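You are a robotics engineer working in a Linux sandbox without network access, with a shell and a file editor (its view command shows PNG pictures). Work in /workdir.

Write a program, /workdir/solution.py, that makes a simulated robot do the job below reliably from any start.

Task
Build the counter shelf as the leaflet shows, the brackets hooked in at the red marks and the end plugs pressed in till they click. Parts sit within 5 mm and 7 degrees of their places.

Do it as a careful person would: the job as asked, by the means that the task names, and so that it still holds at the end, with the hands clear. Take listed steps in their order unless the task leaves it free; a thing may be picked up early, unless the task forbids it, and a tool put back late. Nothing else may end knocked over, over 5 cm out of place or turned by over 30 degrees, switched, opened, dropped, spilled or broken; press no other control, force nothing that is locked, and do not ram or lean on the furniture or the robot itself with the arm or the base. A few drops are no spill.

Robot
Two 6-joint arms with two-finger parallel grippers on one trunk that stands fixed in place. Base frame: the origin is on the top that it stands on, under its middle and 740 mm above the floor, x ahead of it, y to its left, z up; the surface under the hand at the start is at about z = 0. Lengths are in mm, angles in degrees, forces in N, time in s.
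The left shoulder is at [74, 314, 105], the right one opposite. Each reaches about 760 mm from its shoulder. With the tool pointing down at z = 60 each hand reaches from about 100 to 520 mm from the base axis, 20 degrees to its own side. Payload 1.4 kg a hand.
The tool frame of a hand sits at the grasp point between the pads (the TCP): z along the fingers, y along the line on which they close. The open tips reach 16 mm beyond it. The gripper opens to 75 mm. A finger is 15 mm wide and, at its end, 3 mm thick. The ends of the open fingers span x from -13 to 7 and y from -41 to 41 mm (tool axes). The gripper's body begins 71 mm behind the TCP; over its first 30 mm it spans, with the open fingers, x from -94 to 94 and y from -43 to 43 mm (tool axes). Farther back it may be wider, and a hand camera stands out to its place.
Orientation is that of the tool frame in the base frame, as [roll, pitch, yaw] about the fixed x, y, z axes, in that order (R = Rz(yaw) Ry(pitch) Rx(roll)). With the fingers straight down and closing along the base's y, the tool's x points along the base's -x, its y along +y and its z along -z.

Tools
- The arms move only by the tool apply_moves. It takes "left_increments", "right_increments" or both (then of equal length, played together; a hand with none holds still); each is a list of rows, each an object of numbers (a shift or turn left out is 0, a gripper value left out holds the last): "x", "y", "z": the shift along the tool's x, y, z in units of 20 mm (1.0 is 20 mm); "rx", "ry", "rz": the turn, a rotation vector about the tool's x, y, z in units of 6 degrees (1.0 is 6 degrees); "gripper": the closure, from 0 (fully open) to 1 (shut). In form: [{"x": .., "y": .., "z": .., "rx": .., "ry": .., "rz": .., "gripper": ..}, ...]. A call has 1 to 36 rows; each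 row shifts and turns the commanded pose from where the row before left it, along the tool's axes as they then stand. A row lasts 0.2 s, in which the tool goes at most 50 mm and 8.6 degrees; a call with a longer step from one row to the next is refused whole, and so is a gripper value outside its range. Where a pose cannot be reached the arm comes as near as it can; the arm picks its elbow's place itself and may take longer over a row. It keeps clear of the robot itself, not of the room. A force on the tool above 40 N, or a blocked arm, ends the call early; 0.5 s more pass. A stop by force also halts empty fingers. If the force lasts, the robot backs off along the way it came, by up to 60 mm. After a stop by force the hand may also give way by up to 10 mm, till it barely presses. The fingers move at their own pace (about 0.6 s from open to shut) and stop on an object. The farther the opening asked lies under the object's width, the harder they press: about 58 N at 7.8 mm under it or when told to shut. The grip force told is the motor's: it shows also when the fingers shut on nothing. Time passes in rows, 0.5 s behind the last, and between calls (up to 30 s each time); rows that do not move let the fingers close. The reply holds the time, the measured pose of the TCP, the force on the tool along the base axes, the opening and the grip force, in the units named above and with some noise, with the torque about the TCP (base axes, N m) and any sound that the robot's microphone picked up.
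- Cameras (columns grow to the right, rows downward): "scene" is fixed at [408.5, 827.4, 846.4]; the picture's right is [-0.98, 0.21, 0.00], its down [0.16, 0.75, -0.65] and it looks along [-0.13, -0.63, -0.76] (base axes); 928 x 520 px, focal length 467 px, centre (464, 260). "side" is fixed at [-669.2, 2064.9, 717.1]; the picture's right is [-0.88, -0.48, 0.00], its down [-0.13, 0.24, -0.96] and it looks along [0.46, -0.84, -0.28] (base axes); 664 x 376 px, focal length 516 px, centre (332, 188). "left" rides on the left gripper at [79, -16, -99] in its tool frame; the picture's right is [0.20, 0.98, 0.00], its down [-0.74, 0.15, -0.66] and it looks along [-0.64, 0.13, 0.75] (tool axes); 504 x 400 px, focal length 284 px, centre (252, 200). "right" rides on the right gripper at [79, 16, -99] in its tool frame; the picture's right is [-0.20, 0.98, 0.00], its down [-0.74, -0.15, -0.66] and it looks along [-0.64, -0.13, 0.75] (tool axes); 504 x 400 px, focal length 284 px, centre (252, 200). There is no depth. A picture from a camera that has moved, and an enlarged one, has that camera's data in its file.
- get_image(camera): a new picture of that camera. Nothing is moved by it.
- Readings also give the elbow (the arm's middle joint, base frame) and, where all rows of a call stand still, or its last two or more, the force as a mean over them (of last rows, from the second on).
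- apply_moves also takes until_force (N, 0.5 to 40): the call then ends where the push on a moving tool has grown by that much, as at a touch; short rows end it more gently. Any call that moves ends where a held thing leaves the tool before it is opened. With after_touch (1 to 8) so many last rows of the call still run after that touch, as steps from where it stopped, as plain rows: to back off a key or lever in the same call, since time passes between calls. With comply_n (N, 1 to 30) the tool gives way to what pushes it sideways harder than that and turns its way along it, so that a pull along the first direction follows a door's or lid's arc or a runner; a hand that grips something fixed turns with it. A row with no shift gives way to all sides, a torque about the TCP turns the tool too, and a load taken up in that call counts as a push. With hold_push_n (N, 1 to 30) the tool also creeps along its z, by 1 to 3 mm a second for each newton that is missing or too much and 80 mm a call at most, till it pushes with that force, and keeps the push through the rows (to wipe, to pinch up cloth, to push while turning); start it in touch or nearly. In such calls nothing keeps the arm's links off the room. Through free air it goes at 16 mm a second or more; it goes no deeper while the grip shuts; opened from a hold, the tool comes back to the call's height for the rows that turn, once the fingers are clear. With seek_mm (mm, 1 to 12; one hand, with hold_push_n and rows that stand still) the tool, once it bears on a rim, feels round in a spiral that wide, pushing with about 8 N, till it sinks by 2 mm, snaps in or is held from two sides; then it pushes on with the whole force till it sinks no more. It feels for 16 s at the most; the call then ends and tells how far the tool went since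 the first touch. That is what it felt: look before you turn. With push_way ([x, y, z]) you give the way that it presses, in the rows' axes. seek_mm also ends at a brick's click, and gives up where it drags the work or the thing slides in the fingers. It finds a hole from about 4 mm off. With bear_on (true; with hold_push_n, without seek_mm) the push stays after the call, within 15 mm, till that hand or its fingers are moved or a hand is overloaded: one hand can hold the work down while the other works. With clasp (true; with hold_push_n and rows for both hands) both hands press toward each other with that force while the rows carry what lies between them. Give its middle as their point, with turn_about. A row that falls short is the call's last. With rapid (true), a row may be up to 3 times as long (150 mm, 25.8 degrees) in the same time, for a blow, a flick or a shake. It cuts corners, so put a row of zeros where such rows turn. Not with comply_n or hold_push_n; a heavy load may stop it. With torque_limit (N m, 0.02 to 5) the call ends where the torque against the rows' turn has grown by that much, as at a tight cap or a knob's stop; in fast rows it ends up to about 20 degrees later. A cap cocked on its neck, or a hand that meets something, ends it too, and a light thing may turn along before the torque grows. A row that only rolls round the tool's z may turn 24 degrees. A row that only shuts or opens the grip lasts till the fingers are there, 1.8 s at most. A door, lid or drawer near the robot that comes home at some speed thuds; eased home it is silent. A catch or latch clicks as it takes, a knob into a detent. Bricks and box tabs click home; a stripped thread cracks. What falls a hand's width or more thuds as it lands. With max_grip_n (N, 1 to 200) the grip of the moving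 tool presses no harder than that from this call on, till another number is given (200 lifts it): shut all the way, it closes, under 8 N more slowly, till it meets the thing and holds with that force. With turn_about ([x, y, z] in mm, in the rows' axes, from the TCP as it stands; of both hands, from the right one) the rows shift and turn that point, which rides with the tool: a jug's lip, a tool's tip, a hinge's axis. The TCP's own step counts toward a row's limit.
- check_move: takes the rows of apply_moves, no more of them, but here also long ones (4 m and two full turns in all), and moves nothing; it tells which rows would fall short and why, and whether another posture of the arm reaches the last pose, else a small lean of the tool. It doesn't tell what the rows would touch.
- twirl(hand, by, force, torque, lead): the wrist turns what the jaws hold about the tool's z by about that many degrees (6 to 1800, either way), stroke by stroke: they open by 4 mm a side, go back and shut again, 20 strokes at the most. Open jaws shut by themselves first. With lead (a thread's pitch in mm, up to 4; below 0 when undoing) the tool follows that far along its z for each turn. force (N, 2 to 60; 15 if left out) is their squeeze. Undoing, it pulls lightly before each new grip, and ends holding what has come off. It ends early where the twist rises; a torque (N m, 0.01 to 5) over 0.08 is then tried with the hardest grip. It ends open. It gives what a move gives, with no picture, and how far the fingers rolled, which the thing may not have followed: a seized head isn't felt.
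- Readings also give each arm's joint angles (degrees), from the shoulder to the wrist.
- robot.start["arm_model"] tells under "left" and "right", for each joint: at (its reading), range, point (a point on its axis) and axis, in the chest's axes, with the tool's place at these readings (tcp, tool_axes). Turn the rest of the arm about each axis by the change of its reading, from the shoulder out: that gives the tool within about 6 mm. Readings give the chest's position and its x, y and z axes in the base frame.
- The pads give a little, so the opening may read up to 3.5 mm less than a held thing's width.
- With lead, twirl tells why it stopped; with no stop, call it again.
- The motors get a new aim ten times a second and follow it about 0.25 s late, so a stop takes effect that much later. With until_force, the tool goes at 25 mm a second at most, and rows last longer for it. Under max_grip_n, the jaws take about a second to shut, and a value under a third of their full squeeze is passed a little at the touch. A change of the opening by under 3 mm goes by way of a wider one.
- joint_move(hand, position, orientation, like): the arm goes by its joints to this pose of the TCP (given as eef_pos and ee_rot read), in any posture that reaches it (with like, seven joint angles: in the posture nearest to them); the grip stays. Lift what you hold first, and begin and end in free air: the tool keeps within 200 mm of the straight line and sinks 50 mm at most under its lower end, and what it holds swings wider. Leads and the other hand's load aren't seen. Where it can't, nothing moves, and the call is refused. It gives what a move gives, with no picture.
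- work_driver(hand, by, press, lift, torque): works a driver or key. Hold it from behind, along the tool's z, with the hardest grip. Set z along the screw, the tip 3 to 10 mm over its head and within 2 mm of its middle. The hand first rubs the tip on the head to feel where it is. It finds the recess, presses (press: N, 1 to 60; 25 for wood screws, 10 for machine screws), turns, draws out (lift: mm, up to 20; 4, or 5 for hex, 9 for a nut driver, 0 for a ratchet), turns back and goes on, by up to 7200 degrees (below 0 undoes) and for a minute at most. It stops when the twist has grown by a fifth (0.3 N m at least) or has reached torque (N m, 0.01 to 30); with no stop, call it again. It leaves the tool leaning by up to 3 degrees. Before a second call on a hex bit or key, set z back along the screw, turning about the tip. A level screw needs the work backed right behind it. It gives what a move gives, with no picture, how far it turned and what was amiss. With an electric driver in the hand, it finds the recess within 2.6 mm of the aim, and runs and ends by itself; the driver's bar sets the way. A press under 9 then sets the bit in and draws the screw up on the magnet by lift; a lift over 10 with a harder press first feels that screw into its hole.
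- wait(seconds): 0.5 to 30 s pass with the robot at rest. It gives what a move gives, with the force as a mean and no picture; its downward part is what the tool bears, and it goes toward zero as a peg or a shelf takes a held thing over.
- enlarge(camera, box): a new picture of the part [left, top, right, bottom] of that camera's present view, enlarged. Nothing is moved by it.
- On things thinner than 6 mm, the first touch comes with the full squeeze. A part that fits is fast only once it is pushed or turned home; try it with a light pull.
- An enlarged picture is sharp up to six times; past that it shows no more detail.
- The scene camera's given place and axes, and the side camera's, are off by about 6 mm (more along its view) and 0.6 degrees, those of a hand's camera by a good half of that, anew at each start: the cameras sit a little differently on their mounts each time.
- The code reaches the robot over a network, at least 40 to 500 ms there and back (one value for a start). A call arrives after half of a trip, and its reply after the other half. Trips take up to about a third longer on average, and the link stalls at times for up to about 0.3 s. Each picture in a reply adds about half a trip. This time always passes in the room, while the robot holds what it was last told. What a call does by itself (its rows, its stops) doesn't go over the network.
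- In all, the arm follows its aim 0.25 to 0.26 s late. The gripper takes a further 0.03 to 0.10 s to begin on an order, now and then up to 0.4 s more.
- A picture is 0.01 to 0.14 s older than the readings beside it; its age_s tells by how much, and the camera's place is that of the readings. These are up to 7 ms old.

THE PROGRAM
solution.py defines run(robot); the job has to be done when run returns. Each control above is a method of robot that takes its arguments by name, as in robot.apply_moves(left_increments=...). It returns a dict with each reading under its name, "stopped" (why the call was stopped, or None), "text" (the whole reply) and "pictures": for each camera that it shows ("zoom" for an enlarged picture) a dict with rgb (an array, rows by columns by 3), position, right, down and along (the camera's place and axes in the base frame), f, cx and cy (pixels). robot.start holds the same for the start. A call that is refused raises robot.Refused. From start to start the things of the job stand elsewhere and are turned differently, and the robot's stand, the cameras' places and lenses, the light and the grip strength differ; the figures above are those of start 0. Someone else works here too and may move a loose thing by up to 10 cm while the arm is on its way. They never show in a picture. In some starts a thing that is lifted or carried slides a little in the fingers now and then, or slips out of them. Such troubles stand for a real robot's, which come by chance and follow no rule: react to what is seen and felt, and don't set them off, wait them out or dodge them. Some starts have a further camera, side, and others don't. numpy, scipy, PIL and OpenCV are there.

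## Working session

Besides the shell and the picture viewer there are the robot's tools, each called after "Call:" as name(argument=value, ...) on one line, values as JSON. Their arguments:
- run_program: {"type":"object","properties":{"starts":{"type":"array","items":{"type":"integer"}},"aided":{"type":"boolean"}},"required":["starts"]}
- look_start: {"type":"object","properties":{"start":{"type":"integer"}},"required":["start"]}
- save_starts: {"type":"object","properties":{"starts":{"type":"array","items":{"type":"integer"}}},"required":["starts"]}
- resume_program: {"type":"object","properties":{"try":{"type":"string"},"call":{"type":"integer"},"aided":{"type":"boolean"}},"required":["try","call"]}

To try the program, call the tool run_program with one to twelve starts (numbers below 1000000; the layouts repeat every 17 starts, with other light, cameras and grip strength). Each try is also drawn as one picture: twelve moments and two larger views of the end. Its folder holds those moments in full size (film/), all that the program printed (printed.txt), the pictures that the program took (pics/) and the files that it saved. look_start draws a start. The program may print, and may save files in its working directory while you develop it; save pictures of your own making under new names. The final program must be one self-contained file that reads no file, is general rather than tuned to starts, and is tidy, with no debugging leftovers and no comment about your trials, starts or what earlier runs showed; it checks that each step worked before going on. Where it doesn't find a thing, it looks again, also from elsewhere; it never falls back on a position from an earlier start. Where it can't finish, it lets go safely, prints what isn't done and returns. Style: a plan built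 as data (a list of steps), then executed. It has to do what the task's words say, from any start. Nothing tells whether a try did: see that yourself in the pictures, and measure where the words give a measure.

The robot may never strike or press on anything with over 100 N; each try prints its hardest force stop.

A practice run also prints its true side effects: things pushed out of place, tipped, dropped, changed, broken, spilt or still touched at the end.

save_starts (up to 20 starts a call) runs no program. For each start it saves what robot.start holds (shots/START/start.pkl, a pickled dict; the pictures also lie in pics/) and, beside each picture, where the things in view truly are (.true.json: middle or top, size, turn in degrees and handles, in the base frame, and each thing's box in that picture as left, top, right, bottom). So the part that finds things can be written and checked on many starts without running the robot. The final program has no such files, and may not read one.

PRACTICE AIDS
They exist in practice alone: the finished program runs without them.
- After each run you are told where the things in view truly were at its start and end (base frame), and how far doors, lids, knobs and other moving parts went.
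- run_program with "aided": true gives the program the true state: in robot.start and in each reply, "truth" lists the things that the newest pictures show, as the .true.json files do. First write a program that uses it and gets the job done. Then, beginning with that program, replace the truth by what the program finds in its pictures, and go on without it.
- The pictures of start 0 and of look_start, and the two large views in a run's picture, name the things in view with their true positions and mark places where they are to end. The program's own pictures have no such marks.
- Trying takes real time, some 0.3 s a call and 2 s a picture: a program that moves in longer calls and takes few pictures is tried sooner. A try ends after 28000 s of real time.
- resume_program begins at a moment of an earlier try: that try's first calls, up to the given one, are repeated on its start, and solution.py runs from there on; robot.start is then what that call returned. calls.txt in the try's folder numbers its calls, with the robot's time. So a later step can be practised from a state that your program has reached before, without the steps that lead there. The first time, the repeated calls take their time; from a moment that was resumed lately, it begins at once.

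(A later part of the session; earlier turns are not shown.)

```bash
cd /workdir && cat src/g_world.py src/h_grasps.py
```

```text
# ---------------------------------------------------------------------------
# The world: the robot, the things around it, and looking at them
# ---------------------------------------------------------------------------

def upright_axes(body):
    """The base frame's axes at a body's middle."""
    return shift(*body.middle)


class World:
    def __init__(self, robot):
        self.robot, self.belief, self.things, self.clicks = robot, Belief(), [], 0
        self.arms = [Arm(self, "left", 1), Arm(self, "right", -1)]
        self.camera = Body("scene", None, camera_pose(robot.start["pictures"]["scene"]))
        self.lens = Lens(robot.start["pictures"]["scene"], self.camera)
        self.belief.loosen(self.camera, (6, 6, 10, 0.6, 0.6, 0.6))
        self.furnish(630)

    def furnish(self, wall):
        pieces = [(box((-150, 900), 1200, (-40, 0)), WOOD, 0), (box((wall, wall + 80), 1200, (0, 900)), GREY, 0),
                  (np.vstack([ring(0, 0, z, 54) for z in (0, 75)]), GREY, 0), rod_piece((0, 0, 80), (-130, 0, 500), 32)]
        pieces += [(box((22, 98), (y - 102, y + 102), (0, 21)), GREY, 0) for y in (-300, 300)]
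        self.room = Body("room", Shape(pieces))

    def add(self, kind, T, spread):
        body = Body(kind, SHAPES[kind], T)
        self.things.append(body)
        self.belief.loosen(body, spread, upright_axes(body))
        return body

    def holder(self, body):
        return next((arm for arm in self.arms if arm.held is body), None)

    def blockers(self, arm, without=()):
        """All that an arm must keep clear of."""
        things = [b for b in self.things if b is not arm.held]
        return solids([b for b in [self.room, *things, *arm.other.bodies] if b not in without])

    def call(self, name, **arguments):
        reply = getattr(self.robot, name)(**arguments)
        self.text = reply["text"]
        self.clicks += "click" in self.text
        if "left_eef_pos" in reply:
            for arm in self.arms:
                before = arm.motors
                arm.read(reply)
                if arm.name + "_increments" in arguments or arm.sweep(arm.motors, before) > 3:
                    arm.stirred(before)
        return reply

    def play(self, aims, **options):
        """Commands the motors of one arm or both, row by row."""
        count = max(len(a) for a in aims.values())
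        commands, some = {arm: arm.command for arm in aims}, np.linspace(0, 1, min(count, 30) + 1)[1:]
        self.call("check_move", **{arm.name + "_increments": arm.rows(a[np.round(some * (len(a) - 1)).astype(int)]) for arm, a in aims.items()})
        for arm in aims:
            arm.command = commands[arm]
        if "fall short" in self.text:
            raise Failed(self.text)
        for rows in np.array_split(np.arange(count), (count + 35) // 36):
            moves = {arm.name + "_increments": arm.rows(a[np.minimum(rows, len(a) - 1)]) for arm, a in aims.items()}
            stopped = self.call("apply_moves", **moves, **options)["stopped"]
            if stopped:
                for arm in aims:
                    arm.command = arm.reading
                raise Failed(stopped)
            for arm in aims:
                arm.realign_if_short()

    def scenery(self, eye):
        """What can hide things from a camera; eye is an arm or the world itself."""
        robot = [b for arm in self.arms for b in arm.bodies if arm is not eye or b is not arm.wrist]
        return self.things + robot

    def view(self, eye, spot=None, width=None):
        """A new picture, or one enlarged to show a width (mm) around a spot."""
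        name = eye.camera.name
        if spot is None:
            return View(self.call("get_image", camera=name)["pictures"][name], eye.camera)
        (pixel,), (depth,) = eye.lens.project([spot])
        size = eye.lens.size * np.clip(width * eye.lens.f / depth / eye.lens.size[1], 0.2, 0.8)
        corner = np.clip(pixel - size / 2, 0, eye.lens.size - size)
        zoom = self.call("enlarge", camera=name, box=[int(v) for v in (*corner, *(corner + size))])
        return View(zoom["pictures"]["zoom"], eye.camera)

    def digest(self, eye, view, wanted=()):
        """Fits what is known to a view, with a wider search for wanted things. Gives the things that it bears out."""
        belief, scene = self.belief, self.scenery(eye)
        shown = [b for b in self.things if b.name != "leaflet" and view.shows(view.project(apply(b.pose, b.shape.point[::5]))[0], -30).any()]
        for body in shown:
            belief.loosen(body, (0.06, 0.03))
        doubts = {b: belief.doubt(b, None if b.parent is None else b.parent) for b in shown}
        known = [b for b in shown if doubts[b] < 2.5 + min(doubts.values())]
        seen = [o.body for o in belief.fit(view, known, scene)]
        for body in shown:
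            if body not in known:
                seen += [o.body for o in belief.fit(view, [body], scene, 0.5)]
        for body in wanted:
            for size in (3, 8) if body in shown and body not in seen else ():
                start = belief.snapshot()
                self.unsettle(body, size)
                if belief.fit(view, [body], scene, 0.55):
                    seen.append(body)
                    break
                belief.restore(start)
        return seen

    def unsettle(self, body, size):
        """Allows for a thing having moved by about this many mm."""
        if self.holder(body):
            self.belief.loosen(body, size * np.array([1, 0.05, 1, 0.1, 1.2, 0.1]), self.holder(body).hand.pose)
        elif body.parent is None:
            tilt = 0.01 if body.name in FIXTURES else 0.2
            self.belief.loosen(body, size * np.array([1, 1, tilt, tilt, tilt, 40 / (20 + body.shape.radius)]), upright_axes(body))
        else:
            self.belief.loosen(body, (0.6 * size, 30 * size / (20 + body.shape.radius)))

    def look(self, eye, wanted=(), spots=(), width=90):
        """Looks with a camera, and closer at some spots. Gives the things that it saw."""
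        seen = self.digest(eye, self.view(eye), wanted) if eye is not self or not len(spots) else []
        blockers = solids([b for b in self.scenery(eye) if b not in wanted])
        for spot in spots:
            if eye.lens.shows(eye.lens.project([spot])[0])[0] and not hidden(eye.camera.pose[:3, 3], spot[None], blockers, 25)[0]:
                seen += self.digest(eye, self.view(eye, spot, width), [b for b in wanted if b not in seen and eye is not self])
        return seen

    def find_fingers(self, arm):
        """Finds how the hand's camera sits, from where it sees the fingertips."""
        tips = [Body("tip", TIPS[s], shift(y=s * arm.gap / 2), arm.hand) for s in (-1, 1)]
        view = self.view(arm, apply(arm.hand.pose, (-5, 0, 0)), 100)
        return len(self.belief.fit(view, tips, tips, 0.5)) == 2

    def vantages(self, arm, spots, bodies, ghosts=(), count=30, span=(130, 300)):
        """Postures from which the arm's camera tells where the bodies are at some spots, the best first."""
        spot, way = np.mean(spots, 0), unit(RANDOM.standard_normal((6000, 3)) + (0, 0, 0.5))
        eyes = spot + way * RANDOM.uniform(*span, (6000, 1))
        tools = frame(eyes, -way, RANDOM.standard_normal((6000, 3))) @ turn(x=-17) @ inv(arm.camera.local)
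        q = arm.posture(tools)
        q = q[(arm.leeway(q) > 3) & (eyes[:, 2] > 60)][:300]
        q = q[arm.room(q, self.blockers(arm), enough=30) > 27] if len(q) else q
        q = q[arm.room(q, solids([*arm.other.bodies, *ghosts]), enough=55) > 50][:count] if len(q) else q
        others = solids([b for b in self.scenery(arm) if b not in arm.bodies])
        lens, costs = copy.copy(arm.lens), []
        for T in arm.base.pose @ tool_pose(q):
            lens.camera = Body("camera", None, T @ arm.camera.local)
            hand = arm.hand_at(T, arm.gap)
            hiding = [np.vstack(pair) for pair in zip(others, solids(hand[:1] + hand[2:]))]
            cost = 0.0
            for body in bodies:
                at_spot = screws(shift(*min(spots, key=lambda s: norm(s - body.middle))))
                info = at_spot.T @ Outline(lens, body, hiding, 120).evidence()[0] @ at_spot
                spread = np.diag(np.linalg.inv(info + np.eye(6) / 4))
                cost += spread[:3].sum() + 0.5 * spread[3:].sum()
            costs.append(cost)
        return q[np.argsort(np.array(costs) * (1 + arm.sweep(q, arm.q) / 3000))]
# ---------------------------------------------------------------------------
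# Grasps: how a part can be held, and which holds suit a place
# ---------------------------------------------------------------------------

SPARE, BACK, LIFT = 22.0, 34.0, 40.0    # the extra opening, and how far the hand stands off and lifts
Grasp = collections.namedtuple("Grasp", "pose width firmness")


@functools.cache
def grasps(kind):
    """All holds on a kind of part, as arrays: the tool in the part's frame, the width, and the firmness up to 1."""
    shape, found = SHAPES[kind], []
    pad = grid(range(-29, 8, 2), 1, range(-15, 16, 2))
    pad = pad[TIPS[1].depth(pad) < 0]
    body = np.vstack([shell(PALM), grouped(np.array([[79, 0, -100, 30.0], [-44, 0, -120, 35]]))])
    for axis, width, points in PARTS[kind].grips:
        closing, across = np.eye(3)[axis], np.eye(3)[(axis + 1) % 3]
        G = np.array([frame(point, rot(angle * closing) @ across, flip * closing) @ shift(z=-6)
                      for point in points for angle in range(0, 360, 10) for flip in (1, -1)])
        G = G[clearance(body, G, (shape.planes, None)) > 6]
        for T in G:
            spots = [apply(T, pad * (1, s * (width / 2 - 0.7), 1)) for s in (-1, 1)]
            spots = min((p[shape.depth(p) < 0] for p in spots), key=len)
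            if len(spots) >= 12:
                lever = norm(np.cross(spots.mean(0) - shape.centre, closing))
                found.append((T, width, min(1, len(spots) / 80) ** 0.5 - lever * PARTS[kind].weight / 400))
    return Grasp(*map(np.array, zip(*found)))


def ease(arm, holds, stations, blockers):
    """For each hold, how easy the hardest station is, from 0 (impossible) to 1.

    A station is (the part's pose, the extra opening, how far the hand stands back).
    """
    q = np.array([arm.posture(T @ holds.pose @ shift(z=-back)) for T, _, back in stations])
    slack = arm.leeway(q).min(0)
    room = np.where(slack > 2.5, 25.0, 0)
    for postures, (_, spare, back) in zip(q, stations):
        for width in np.unique(holds.width):
            some = np.nonzero((room > 1) & (holds.width == width))[0]
            if len(some):
                here = arm.room(postures[some], blockers, min(75, width + spare))
                room[some] = np.minimum(room[some], here - (2 if back == BACK else 0))
    return np.where(room > 1, 0.65 * np.minimum(1, np.sqrt(abs(room) / 12)) + 0.35 * np.minimum(1, slack / 14), 0)


def grip_stations(T):
    return [(T, SPARE, back) for back in (0, BACK / 2, BACK)]


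def way_in(kind, place):
    """The part's poses on its way to its place."""
    return [place @ shift(*offset) for offset, _, _ in PARTS[kind].way]


def pick_ease(arm, holds, part):
    stations = grip_stations(part.pose) + [(shift(z=LIFT) @ part.pose, 0, 0)]
    return ease(arm, holds, stations, arm.world.blockers(arm, [part, *arm.other.bodies]))


def place_ease(arm, holds, kind, place, without=()):
    """For each of the part's equal turns, and each hold."""
    blockers = arm.world.blockers(arm, [*without, *arm.other.bodies])
    places = [place @ turn(z=angle) for angle in PARTS[kind].turns]
    return np.array([ease(arm, holds, [(W, 0, 0) for W in way_in(kind, T)] + grip_stations(T), blockers) for T in places])


def some_of(scores, count):
    """The indices of a varied lot of high scores."""
    order = np.argsort(-scores - 0.35 * RANDOM.random(len(scores)))
    return order[scores[order] > 0][:count]


class Meetings:
    """Ways to pass a part from hand to hand in the air."""

    def __init__(self, world, part, holds):
        self.world, self.part, self.holds = world, part, holds
        self.blockers = solids([world.room] + [b for b in world.things if b is not part])
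        T = frame(RANDOM.uniform((120, -220, 170), (400, 220, 500), (5000, 3)), *RANDOM.standard_normal((2, 5000, 3)))
        T = T @ shift(*-part.centre)
        self.places = T[clearance(shell(part.shape), T, self.blockers, 60) > 55][:2000]

    def reach(self, arm, index):
        return np.array([arm.leeway(arm.posture(self.places @ G)) for G in self.holds.pose[index]])

    def rate(self, arm, own, others):
        """For the arm's holds against the other arm's: how well the two go together, from 0 to 1."""
        holds, common = self.holds, (self.reach(arm, own) > 10) * 1.0 @ (self.reach(arm.other, others) > 10).T
        room = np.zeros(common.shape)
        for row, k in enumerate(own):
            hand = solids(arm.hand_at(holds.pose[k], holds.width[k] + SPARE) + arm.hand_at(holds.pose[k], holds.width[k])[2:])
            for width in np.unique(holds.width[others]):
                some = (common[row] > 1) & (holds.width[others] == width)
                balls, G = arm.other.hand_balls(width + SPARE), holds.pose[others[some]]
                room[row, some] = clearance(balls, G, hand)
        return np.where(room > 7, 0.7 * np.sqrt(abs(room) / 25) + 0.3 * np.minimum(1, common / 25), 0)

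    def place(self, arm, own, other):
        """Where the part can be while the arm and the other one have these holds, or None."""
        pair, holds = ((arm, own), (arm.other, other)), self.holds
        slack = np.minimum(*(self.reach(a, [k])[0] for a, k in pair))
        for T in self.places[some_of((slack > 7) * (np.minimum(slack, 25) / 25 + 1 - self.places[:, 2, 3] / 600), 25)]:
            postures = [a.posture(np.array([T @ holds.pose[k] @ shift(z=-b) for b in (0, BACK / 2, BACK, BACK + 15)])) for a, k in pair]
            if all(a.leeway(q).min() > 4 and a.room(q, self.blockers, holds.width[k] + SPARE).min() > 22
                   and a.room(q, solids(a.other.ghost(p[0], holds.width[j])), holds.width[k] + SPARE).min() > 6
                   and a.room(q, solids(a.other.ghost(p[0])[4:]), enough=40).min() > 35
                   and a.room(q, solids([Body("part", self.part.shape, T)]), hand=False).min() > 15
                   for (a, k), (_, j), q, p in zip(pair, pair[::-1], postures, postures[::-1])):
                return T


# A leg of a part's journey: the arm takes it with a grasp, where it lies (at is None) or from the other hand
Leg = collections.namedtuple("Leg", "arm grasp at")


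def journey(world, part, place):
    """The best way to bring a part to a place: (merit, legs, the place in the turn that suits)."""
    holds, holder = grasps(part.name), world.holder(part)
    if holder:
        holds = Grasp(*(np.concatenate([[own], rest]) for own, rest in zip((inv(part.local), holder.gap + 0.5, 1), holds)))
    starts, ends, turns = {}, {}, {}
    for arm in world.arms:
        starts[arm] = 1.0 * (np.arange(len(holds.pose)) == 0) * (arm is holder) if holder else pick_ease(arm, holds, part)
        placing = place_ease(arm, holds, part.name, place, [part])
        ends[arm], turns[arm] = placing.max(0), np.array(PARTS[part.name].turns)[placing.argmax(0)]

    def merit(easy, weight=1.0):
        return np.where(easy > 0, weight * easy + 0.5 * holds.firmness, -99)

    def result(value, *legs):
        arm, k, _ = legs[-1]
        return value, [Leg(a, Grasp(*(h[k] for h in holds)), at) for a, k, at in legs], place @ turn(z=turns[arm][k])

    found = [(0, None, None)]
    for arm in world.arms:
        value = merit(starts[arm]) + merit(ends[arm], 1.5) + 10
        found.append(result(value.max(), (arm, value.argmax(), None)))
    if max(f[0] for f in found) < 12.3:
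        meetings = Meetings(world, part, holds)
        for arm in world.arms:
            first, last = some_of(merit(starts[arm]), 30), some_of(merit(ends[arm.other], 1.5), 50)
            if len(first) and len(last):
                rating = meetings.rate(arm, first, last)
                value = (merit(starts[arm])[first, None] + merit(ends[arm.other], 1.5)[last] + rating + 7.8) * (rating > 0)
                for i, j in zip(*np.unravel_index(some_of(value.ravel(), 12), value.shape)):
                    at = meetings.place(arm, first[i], last[j])
                    if at is not None:
                        found.append(result(value[i, j], (arm, first[i], None), (arm.other, last[j], at)))
                        break
    if max(f[0] for f in found) < 11:
        for arm in world.arms:
            first, last = some_of(merit(starts[arm]), 20), some_of(merit(ends[arm], 1.5), 20)
            if len(first) and len(last):
                middle = some_of(0.3 * holds.firmness, 200)
                before, after = (np.where(rating > 0, rating + value[:, None], -99) for rating, value in (
                    (meetings.rate(arm, first, middle), merit(starts[arm])[first]), (meetings.rate(arm, last, middle), merit(ends[arm], 1.5)[last])))
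                value = before.max(0) + after.max(0) + 0.5 * holds.firmness[middle] + 5.3
                for m in some_of(value, 12):
                    i, j = first[before[:, m].argmax()], last[after[:, m].argmax()]
                    at = [meetings.place(arm, k, middle[m]) for k in (i, j)]
                    if at[0] is not None and at[1] is not None:
                        found.append(result(value[m], (arm, i, None), (arm.other, middle[m], at[0]), (arm, j, at[1])))
                        break
    return max(found, key=lambda f: f[0])
```

```bash
cd /workdir && cat src/i_skills.py src/k_plan.py dev/h.py dev/asm1.py dev/lib.py dev/t1.py dev/lg.sh dev/ed.py dev/fake.py
```

```text
# ---------------------------------------------------------------------------
# Handling the parts
# ---------------------------------------------------------------------------

def note(*words):
    pass


def park(arm):
    if arm.sweep(arm.q, arm.rest) > 40:
        arm.go(arm.rest)


def approach(arm, T):
    """Moves coarsely to near a pose; the other arm makes way if it must."""
    goal = arm.posture(arm.stand_off(T))
    if not arm.other.held and arm.room(goal, solids(arm.other.bodies), load=arm.load(), enough=70)[0] < 65:
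        park(arm.other)
        goal = arm.posture(arm.stand_off(T))
    try:
        arm.go(goal)
    except Failed:
        if arm.other.held or arm.other.sweep(arm.other.q, arm.other.rest) < 40 or arm.empty():
            raise
        park(arm.other)
        arm.go(goal)


def reach_for(arm, part, grasp):
    """Brings the open fingers round a part, by sight."""
    world = arm.world
    arm.set_gap(grasp.width + SPARE)
    approach(arm, part.pose @ grasp.pose @ shift(z=-BACK))
    world.unsettle(part, 2)
    for attempt in range(3):
        if part not in world.look(arm, [part]):
            raise Lost(part)
        miss = difference(part.pose @ grasp.pose @ shift(z=8 - BACK), arm.hand.pose)
        note("pre", miss)
        if attempt and norm(miss[:3]) < 5:
            break
        arm.hover(part.pose @ grasp.pose @ shift(z=8 - BACK), pace=4)
    for attempt in range(3):
        miss = arm.hover(part.pose @ grasp.pose)
        note("at", miss)
        if norm(miss[:3]) < 2.2 + 0.5 * attempt:
            break


def grip(arm, part, grasp):
    """Shuts the fingers on a part. It then lies flat between the pads, about where it was."""
    belief = arm.world.belief
    arm.set_gap(0)
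    note("gap", arm.gap)
    if not -4 < arm.gap - grasp.width < 2.5:
        arm.set_gap(grasp.width + SPARE)
        arm.glide(arm.hand.pose @ shift(z=-BACK), pace=4, strength=2)
        raise Failed(f"the {part.name} wasn't between the fingers")
    off = inv(part.pose @ grasp.pose) @ arm.hand.pose
    belief.attach(part, arm.hand)
    part.local = inv(grasp.pose @ shift(off[0, 3], 0, off[2, 3]) @ turn(y=rotvec(off)[1]))
    belief.loosen(part, (1.5, 0.2, 1.5, 0.3, 1.5, 0.3), arm.hand.pose, keep=0)
    arm.held = part


def let_go(arm):
    arm.held = None
    arm.set_gap(arm.gap + SPARE)
    note("back", arm.glide(arm.hand.pose @ shift(z=-BACK), pace=4, strength=2, fade=4))


def check_hold(arm):
    """Sees how the part lies in the fingers now."""
    arm.world.unsettle(arm.held, 3)
    before = arm.held.local
    if arm.empty():
        raise Failed(f"the {arm.held.name} slipped out")
    arm.world.look(arm, [arm.held])
    note("slid", difference(inv(before), inv(arm.held.local)))


def pick(arm, part, grasp):
    reach_for(arm, part, grasp)
    grip(arm, part, grasp)
    note("lift", arm.glide(shift(z=LIFT) @ arm.hand.pose, pace=4, strength=2.2, fade=4))
    check_hold(arm)


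def hand_over(leg, part):
    taker, giver = leg.arm, leg.arm.other
    approach(giver, leg.at @ inv(part.local))
    check_hold(giver)
    note("offer", giver.hover(leg.at @ inv(part.local), pace=5, fade=6))
    reach_for(taker, part, leg.grasp)
    grip(taker, part, leg.grasp)
    giver.held = None
    taker.world.play({arm: arm.aim(arm.q)[None] for arm in (taker, giver)}, rapid=True)
    let_go(giver)
    check_hold(taker)
    park(giver)


def site(step, supports):
    """Where a step's part belongs, from the parts that bear it."""
    T = supports[0].pose
    if len(supports) == 2:
        U = supports[1].pose
        up = T[:3, 2] + U[:3, 2]
        along = unit(U[:3, 3] - T[:3, 3])
        T = frame((T[:3, 3] + U[:3, 3]) / 2, up - (up @ along) * along, np.cross(up, along))
    return T @ shift(*step.offset)


class Fitting:
    """Puts the part in a hand into its place, watched by all cameras that see it."""

    def __init__(self, arm, step, supports, place):
        self.arm, self.world, self.part, self.step, self.supports = arm, arm.world, arm.held, step, supports
        self.spec, self.turn = PARTS[step.kind], turn(z=180 * ((inv(site(step, supports)) @ place)[0, 0] < 0))
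        self.eyes = [arm, arm.world]

    def goal(self, stage):
        return site(self.step, self.supports) @ self.turn @ shift(*self.spec.way[stage][0]) if stage is not None \
            else site(self.step, self.supports) @ self.turn

    def tool(self, stage):
        return self.goal(stage) @ inv(self.part.local)

    def miss(self, stage):
        """How far the key points are from a stage of the way, along the part's axes."""
        return abs(apply(inv(self.goal(stage)) @ self.part.pose, self.spec.keys) - self.spec.keys).max(0)

    def spots(self):
        return apply(self.goal(None), self.step.spots)

    def look(self):
        bodies = [self.part, *self.supports]
        return [b for eye in self.eyes for b in self.world.look(eye, bodies, self.spots())]

    def doubt(self):
        return np.max([self.world.belief.spreads(self.part, b, self.spec.keys) for b in self.supports], 0)

    def call_watcher(self):
        """Brings the other hand's camera to where it sees most."""
        arm, watcher, world = self.arm, self.arm.other, self.world
        ghosts = [b for k in range(len(self.spec.way)) for b in arm.ghost(arm.posture(self.tool(k)))]
        ghosts += arm.ghost(arm.posture(self.tool(None) @ shift(z=-BACK)), 75)
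        for q in world.vantages(watcher, self.spots(), [self.part, *self.supports], ghosts)[:3]:
            with contextlib.suppress(Failed):
                watcher.go(q)
                self.eyes = [watcher, arm, world]
                return

    def line_up(self, offset):
        for attempt in range(7):
            self.arm.hover(self.goal(0) @ shift(*offset) @ inv(self.part.local), fade=10 if attempt < 3 else 16)
            if attempt < 2 or attempt % 2:
                self.look()
            miss = abs(apply(inv(self.goal(0) @ shift(*offset)) @ self.part.pose, self.spec.keys) - self.spec.keys).max(0)
            note("miss", miss, "doubt", self.doubt())
            if (miss < np.array(self.spec.slack) * (1 + 0.1 * attempt)).all():
                return

    def push_in(self):
        """Follows the way. Where it is held up, it comes back out and gives False."""
        for stage, (_, push, near) in list(enumerate(self.spec.way))[1:]:
            self.arm.glide(self.tool(stage), push=self.goal(None)[:3, :3] @ push, pace=2, strength=2.3, fade=7)
            self.world.unsettle(self.part, 1)
            self.look()
            note("stage", stage, self.miss(stage), self.arm.force)
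            if self.miss(stage).max() > near:
                for back in range(stage - 1, -1, -1):
                    self.arm.glide(self.tool(back), pace=2, strength=2.3, fade=5)
                return False
        return True

    def run(self):
        arm, world = self.arm, self.world
        approach(arm, self.tool(0))
        check_hold(arm)
        for body in self.supports:
            world.unsettle(body, 0.7)
        self.look()
        note("first", self.miss(0), "doubt", self.doubt())
        for attempt in range(5):
            if arm.other not in self.eyes and (attempt or (self.doubt() > 0.45 * np.array(self.spec.slack)).any()):
                self.call_watcher()
                self.look()
            self.line_up(RANDOM.standard_normal(3) * np.minimum(self.spec.slack, 1.5) * 0.25 * max(0, attempt - 1))
            if self.push_in():
                break
        else:
            raise Failed(f"the {self.step.name} doesn't go in")
        world.belief.attach(self.part, self.supports[0])
        self.part.pose = self.goal(None)
        world.belief.loosen(self.part, (0.8, 0.5), keep=0)
        let_go(arm)
        world.unsettle(self.part, 1.5)
        self.look()
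        note("final", self.miss(None), difference(self.part.pose, self.goal(None)))
# ---------------------------------------------------------------------------
# The plan
# ---------------------------------------------------------------------------

# on: the steps whose parts bear this one; offset: its place from them; spots: what to watch, from its place
Step = collections.namedtuple("Step", "name kind on offset spots")
FOOT, HOOKS, ENDS, PEGS, STEM = grid(0, 0, 56), grid(0, -5, -15), grid((-120, 120), -10, 5), grid((-PEG_X, PEG_X), 0, 4), grid(0, 0, 5)
PLAN = [
    Step("left upright", "upright", ["plinth"], (-SOCKET_X, SOCKET_Y, PLINTH_TOP), FOOT),
    Step("right upright", "upright", ["plinth"], (SOCKET_X, SOCKET_Y, PLINTH_TOP), FOOT),
    Step("lower left bracket", "bracket", ["left upright"], (0, -10, 102), HOOKS),
    Step("lower right bracket", "bracket", ["right upright"], (0, -10, 102), HOOKS),
    Step("lower board", "board", ["lower left bracket", "lower right bracket"], (0, -50, 0), ENDS),
    Step("lower rail", "rail", ["lower board"], (0, HOLE_Y, BOARD), PEGS),
    Step("upper left bracket", "bracket", ["left upright"], (0, -10, 230), HOOKS),
    Step("upper right bracket", "bracket", ["right upright"], (0, -10, 230), HOOKS),
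    Step("upper board", "board", ["upper left bracket", "upper right bracket"], (0, -50, 0), ENDS),
    Step("upper rail", "rail", ["upper board"], (0, HOLE_Y, BOARD), PEGS),
    Step("left plug", "plug", ["left upright"], (0, 0, 280), STEM),
    Step("right plug", "plug", ["right upright"], (0, 0, 280), STEM),
]


def choose(world, step, place, built):
    """The loose part that is best brought to a place, and its journey."""
    parts = [b for b in world.things if b.name == step.kind and b not in built.values()]
    parts = [b for b in parts if world.holder(b)] or sorted(parts, key=lambda b: norm(b.middle - place[:3, 3]))
    best = (0,)
    for part in parts:
        if best[0] < 13:
            merit, legs, turned = journey(world, part, place)
            note(part.middle, merit, [leg.arm.name for leg in legs or []])
            best = max(best, (merit, part, legs, turned), key=lambda b: b[0])
    if best[0] <= 0:
        raise Failed(f"no way to bring a {step.kind} there")
    return best[1:]


def do_step(world, step, built):
    supports = [built[name] for name in step.on]
    part, legs, place = choose(world, step, site(step, supports), built)
    for leg in legs:
        note("leg", leg.arm.name, leg.grasp.pose[:3, 3], leg.grasp.pose[:3, 2], leg.grasp.pose[:3, 0], leg.grasp.width, leg.grasp.firmness)
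        if leg.at is not None:
            hand_over(leg, part)
        elif not leg.arm.held:
            pick(leg.arm, part, leg.grasp)
    Fitting(leg.arm, step, supports, place).run()
    built[step.name] = part
    for arm in (leg.arm.other, leg.arm):
        park(arm)
# dev harness: builds prog from src, logs to log.txt, saves overlays and checkpoints
import os
os.environ['OMP_NUM_THREADS']='1'
import sys,json,pickle,time,glob,traceback,types
prog=types.ModuleType('prog');sys.modules['prog']=prog
for _f in sorted(glob.glob('/workdir/src/[a-y]_*.py')): exec(compile(open(_f).read(),_f,'exec'),prog.__dict__)
globals().update({k:v for k,v in prog.__dict__.items() if not k.startswith('__')})
cv2.setNumThreads(1)
_l=open('/workdir/dev/lib.py').read();exec(_l[_l.index('np.set_print'):])
START=int(os.getcwd().split('start')[-1]) if 'start' in os.getcwd() else 0
LOG=open('log.txt','a',buffering=1);TXT=open('text.txt','a',buffering=1);ST=dict(calls=0,clock=0,pic=0,cpu=time.process_time())
def fmt(w):
    if isinstance(w,(float,np.floating)): return f'{w:.2f}'
    if isinstance(w,np.ndarray): return '['+' '.join(f'{v:.1f}' for v in w.ravel())+']'
    return str(w)
def note(*w): print(f"{ST['clock']:5.0f} c{ST['calls']}",*map(fmt,w),file=LOG)
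prog.note=note
class Proxy:
    def __init__(s,r): s.r=r;s.start=r.start;s.Refused=r.Refused;s.last=r.start
    def __getattr__(s,n):
        def f(**k):
            ST['calls']+=1;r=getattr(s.r,n)(**k);ST['clock']=r.get('clock',ST['clock']);s.last=r
            print(ST['calls'],n,r['text'].replace('\n',' | '),file=TXT)
            if 'out of reach' in r['text'] or (n=='check_move' and 'short' in r['text'] and not globals().get('re')): note('REACH',n,[l[:200] for l in r['text'].split('\n') if 'reach' in l or 'short' in l])
            if r.get('stopped'): note('STOPPED',n,r['stopped'])
            for ln in r['text'].split('\n'):
                if any(w in ln.lower() for w in('click','thud','sound','crack')): note('SOUND',ln[:150])
            return r
        return f
_fit=Belief.fit;SEEN=[]
def fit(self,view,bodies,*a,**k):
    o=_fit(self,view,bodies,*a,**k);SEEN.extend(o);return o
Belief.fit=fit
def overlay(view,outl,tag=''):
    ST['pic']+=1;im=draw(view,outl);os.makedirs('o',exist_ok=True)
    cv2.imwrite(f"o/{ST['pic']:03}r.jpg",view.rgb[:,:,::-1].astype(np.uint8),[1,96]);pickle.dump(dict(f=view.f,c=view.centre,C=view.camera.pose,b=[(o.body.name,o.body.pose) for o in outl]),open(f"o/{ST['pic']:03}.pkl",'wb'))
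    cv2.putText(im,f"{ST['pic']} {view.camera.name} {tag}",(4,14),0,.5,(255,255,0),1);cv2.imwrite(f"o/{ST['pic']:03}.jpg",im[:,:,::-1],[1,90])
_dig=World.digest
def digest(self,eye,view,wanted=(),*a,**k):
    SEEN.clear();t=time.process_time();seen=_dig(self,eye,view,wanted,*a,**k);overlay(view,SEEN)
    note(f"  pic{ST['pic']}",view.camera.name,f'{time.process_time()-t:.1f}s',' '.join(f"{'*' if o.body in wanted else ''}{o.body.name[:3]}{support([o]):.1f}" for o in SEEN),*['MISS '+b.name for b in wanted if b not in seen])
    return seen
World.digest=digest
_play=World.play;REC=[]
def play(self,aims,**k):
    try: _play(self,aims,**k)
    finally:
        for a,x in aims.items():
            REC.append((ST['calls'],a.name,a.held and a.held.name,bool(k.get('rapid')),x[-1],a.motors,a.force,a.held and a.held.local))
            note('    mv',a.name[0],len(x),'lag',a.motors-x[-1],'F',a.force)
World.play=play
NAMED={**{('S',k):v for k,v in SHAPES.items()},**{('F',k):v for k,v in FINGERS.items()},('P',0):PALM};IDS={id(v):k for k,v in NAMED.items()}
def save(name,*state):
    class P(pickle.Pickler):
        def persistent_id(s,o): return ('R',0) if isinstance(o,Proxy) else IDS.get(id(o))
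    P(open(f'ck_{name}.pkl','wb')).dump((dict(ST),state));note('CHECKPOINT',name,'cpu',time.process_time()-ST['cpu'])
def restore(path,robot):
    class U(pickle.Unpickler):
        def persistent_load(s,k): return robot if k==('R',0) else NAMED[k]
    st,state=U(open(path,'rb')).load();st.pop('cpu');ST.update(st);return state
def truth_world(robot):
    W=World(robot)
    for b in truth_bodies(json.load(open(f'/workdir/shots/truth{START%17}.json'))): W.add(b.name,b.pose,(1.5,1.5,.5,.3,.3,.6) if b.name in FIXTURES else (2,2,.7,1,1,1.5))
    c=np.mean([b.middle for b in W.things if 'tray' in b.name],0)
    if not any(b.name=='leaflet' for b in W.things): W.add('leaflet',shift(c[0]+130,c[1])@turn(z=-90),(1,1))
    return W
def run(robot):
    try: main(Proxy(robot))
    except Exception: note(traceback.format_exc())
    pickle.dump(REC,open('rec.pkl','wb'));note('END cpu',time.process_time()-ST['cpu'])
exec(open('/workdir/dev/h.py').read())
def main(robot):
    W=truth_world(robot)
    for a in W.arms:
        T=a.hand.pose.copy();T[2,3]=165;W.play({a:a.paced([a.q,a.posture(T)])})
        note('fingers',W.find_fingers(a),a.camera.local[:3,3])
        W.look(a)
        a.go(a.rest);a.realign();note('rest',a.q-a.rest,a.hand.pose[:3,3])
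        W.look(a)
    W.look(W)
    built={'plinth':[b for b in W.things if b.name=='plinth'][0]}
    for k,step in enumerate(PLAN[:4]):
        save(k,W,built);note('=====',step.name)
        do_step(W,step,built)
    save(k+1,W,built)
import glob,json,sys,time,pickle,os
for _f in sorted(glob.glob('/workdir/src/[a-y]_*.py')): exec(compile(open(_f).read(),_f,'exec'))
np.set_printoptions(precision=2,suppress=True,linewidth=170)
def load(f):
    p=json.load(open(f[:-4]+'.json'));p={k:np.array(v) for k,v in p.items()};p['rgb']=cv2.imread(f)[:,:,::-1].copy();return p
def draw(view,outlines,s=1,gam=0.7):
    im=(255*(view.rgb/255)**gam).astype(np.uint8)
    if s!=1: im=cv2.resize(im,None,fx=s,fy=s,interpolation=cv2.INTER_CUBIC)
    for o in outlines:
        if o.view is not view or not len(o.point): continue
        px=o.lines()[1];sure=o.match(0)[3] if o.found is not None else np.zeros(len(px))
        for p,k in zip(px,sure):
            cv2.circle(im,tuple(np.round(((p+.5)*s-.5)*16).astype(int).tolist()),16,(0,255,255) if k>.5 else (255,0,255),-1,cv2.LINE_AA,4)
    return im
def sheet(ims,cols=2,out='/workdir/v/m.png',scale=1):
    w=max(i.shape[1] for i in ims);h=max(i.shape[0] for i in ims)
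    ims=[np.pad(i,((0,h-i.shape[0]),(0,w-i.shape[1]),(0,0))) for i in ims]
    while len(ims)%cols: ims.append(ims[0]*0)
    M=np.vstack([np.hstack(ims[i:i+cols]) for i in range(0,len(ims),cols)])
    if scale!=1: M=cv2.resize(M,None,fx=scale,fy=scale,interpolation=cv2.INTER_AREA)
    cv2.imwrite(out,M[:,:,::-1])
def wire(im,p,shape,T,col=(255,255,0),s=1,C=None):
    C=camera_pose(p) if C is None else C
    P=apply(inv(C)@T,shape.point);ok=P[:,2]>20;uv=(P[ok,:2]/P[ok,2:]*p['f']+[p['cx'],p['cy']])*s-.5
    uv=uv.round().astype(int);uv=uv[(uv>=0).all(1)&(uv[:,0]<im.shape[1])&(uv[:,1]<im.shape[0])];im[uv[:,1],uv[:,0]]=col
def qread(r,h):
    a=r[h+'_joint angles']; s=1 if h=='left' else -1
    return np.array([-s*a[0],a[1],a[3],a[4],s*(a[5]-90),-s*a[6]])
def bright(rgb,s=1,gam=.7):
    im=(255*(np.asarray(rgb)/255)**gam).astype(np.uint8)
    return cv2.resize(im,None,fx=s,fy=s,interpolation=cv2.INTER_CUBIC) if s!=1 else im
def truth_bodies(truth):
    out=[]
    for t in truth:
        k=t['name'].split()[-1]
        if k=='tray': k='left tray' if t['centre'][1]>0 else 'right tray'
        if k not in SHAPES: continue
        R=turn(z=t['yaw']);tilt=t['tilt']
        if k=='upright': R=R@turn(x=-90)
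        elif k=='board': R=R@turn(x=-90)
        elif k=='rail' and tilt>45: R=R@turn(x=90)
        elif k=='bracket' and tilt>45: R=turn(z=t['yaw']-90+27.2)@turn(y=90)
        elif k=='bracket': R=R@turn(x=tilt)
        b=Body(k,SHAPES[k],shift(*t['centre'])@R@shift(*-SHAPES[k].centre));b.odd=(k=='bracket' and 0<tilt) or (k=='rail' and tilt>45)
        out.append(b)
    return out
exec(open('/workdir/dev/lib.py').read())
from fake import Fake
note=lambda *a:None
def setup(n,move=True):
    W=World(Fake(n))
    for b in truth_bodies(json.load(open(f'/workdir/shots/truth{n}.json'))): W.add(b.name,b.pose,(1,1))
    c=np.mean([b.middle for b in W.things if 'tray' in b.name],0);W.furnish(c[0]+250)
    if not any(b.name=='leaflet' for b in W.things): W.add('leaflet',shift(c[0]+130,c[1])@turn(z=-90),(1,1))
    for a in W.arms: a.linkage.angles=a.rest;a.linkage.displace(a.linkage.errors,0)
    P=[b for b in W.things if b.name=='plinth'][0]
    if move: P.pose=shift(c[0]-63,c[1]-np.clip(c[1],-40,40))@turn(z=-90)
    return W,{'plinth':P}
if __name__=='__main__':
  for n in sys.argv[1:]:
    W,built=setup(int(n.strip('s')),'s' not in n);out=f'{n:3}';t=time.time()
    for step in PLAN:
        sup=[built[k] for k in step.on]
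        try: part,legs,place=choose(W,step,site(step,sup),built);out+=' '+step.kind[:2]+':'+''.join(l.arm.name[0].upper() for l in legs).ljust(3)
        except Failed as e:
            out+=' '+step.kind[:2]+':---';place=site(step,sup);part=([b for b in W.things if b.name==step.kind and b not in built.values()] or [W.add(step.kind,place,(1,1))])[0]
        part.pose=place;built[step.name]=part
    print(out,round(time.time()-t),flush=True)
#!/bin/bash
# lg.sh run [pattern-to-drop]
grep -v "^ *\(File\|\^\|~\)\|${2:-  pic\|  mv}" /workdir/runs/$1*/log.txt -h | cut -c1-${W:-200}
def sub(p,*pairs):
    p='/workdir/src/'+p if '/' not in p else '/workdir/'+p;s=open(p).read()
    for a,b in zip(pairs[::2],pairs[1::2]):
        assert a in s,(p,a);s=s.replace(a,b)
    open(p,'w').write(s)
def between(p,a,b,new):
    p='/workdir/src/'+p if '/' not in p else '/workdir/'+p;s=open(p).read();i=s.index(a);j=s.index(b,i) if b else len(s)
    open(p,'w').write(s[:i]+new+s[j:])
import numpy as np,pickle,os,sys
sys.path.insert(0,'/workdir/dev');import kin
from scipy.spatial.transform import Rotation as Ro
class Fake:
    class Refused(Exception): pass
    def __init__(s,n):
        s.start=pickle.load(open(f'/workdir/shots/{n}/start.pkl','rb'));s.T={h:kin.reading(s.start,h) for h in kin.SIDE};s.t=0;s.gap={h:75. for h in kin.SIDE}
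    def reply(s,**k):
        r=dict(s.start,stopped=None,text='',clock=s.t)
        for h,T in s.T.items():
            r[h+'_eef_pos']=T[:3,3].tolist();r[h+'_ee_rot']=Ro.from_matrix(T[:3,:3]).as_euler('xyz',degrees=True).tolist();r[h+'_joint angles']=kin.qlike(h,kin.ik(h,T));r[h+'_finger_gap']=s.gap[h]
        r.update(k);return r
    def apply_moves(s,**k):
        n=0
        for h in s.T:
            for row in k.get(h+'_increments',[]):
                p=np.array([row[c] for c in 'xyz'])*20;v=np.array([row['r'+c] for c in 'xyz'])*6;m=3 if k.get('rapid') else 1
                assert np.linalg.norm(p)<50*m and np.linalg.norm(v)<8.6*m,(p,v)
                s.T[h]=s.T[h]@kin.pose(kin.rot(v),p)
                if 'gripper' in row: s.gap[h]=75*(1-row['gripper'])
            n=max(n,len(k.get(h+'_increments',[])))
        assert 0<n<=36
        s.t+=.2*n+.7;return s.reply()
    def joint_move(s,**k): return s.reply()
    def get_image(s,camera): s.t+=.5;return s.reply()
    def enlarge(s,camera,box): s.t+=.5;return dict(pictures={'zoom':s.start['pictures'][camera]},stopped=None)
if __name__=='__main__':
    n=int(sys.argv[1]);os.makedirs(f'/tmp/start{n}',exist_ok=True);os.chdir(f'/tmp/start{n}')
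    g={};exec(open('/workdir/solution.py').read(),g);R=Fake(n);g['run'](R);print('time',R.t)
```

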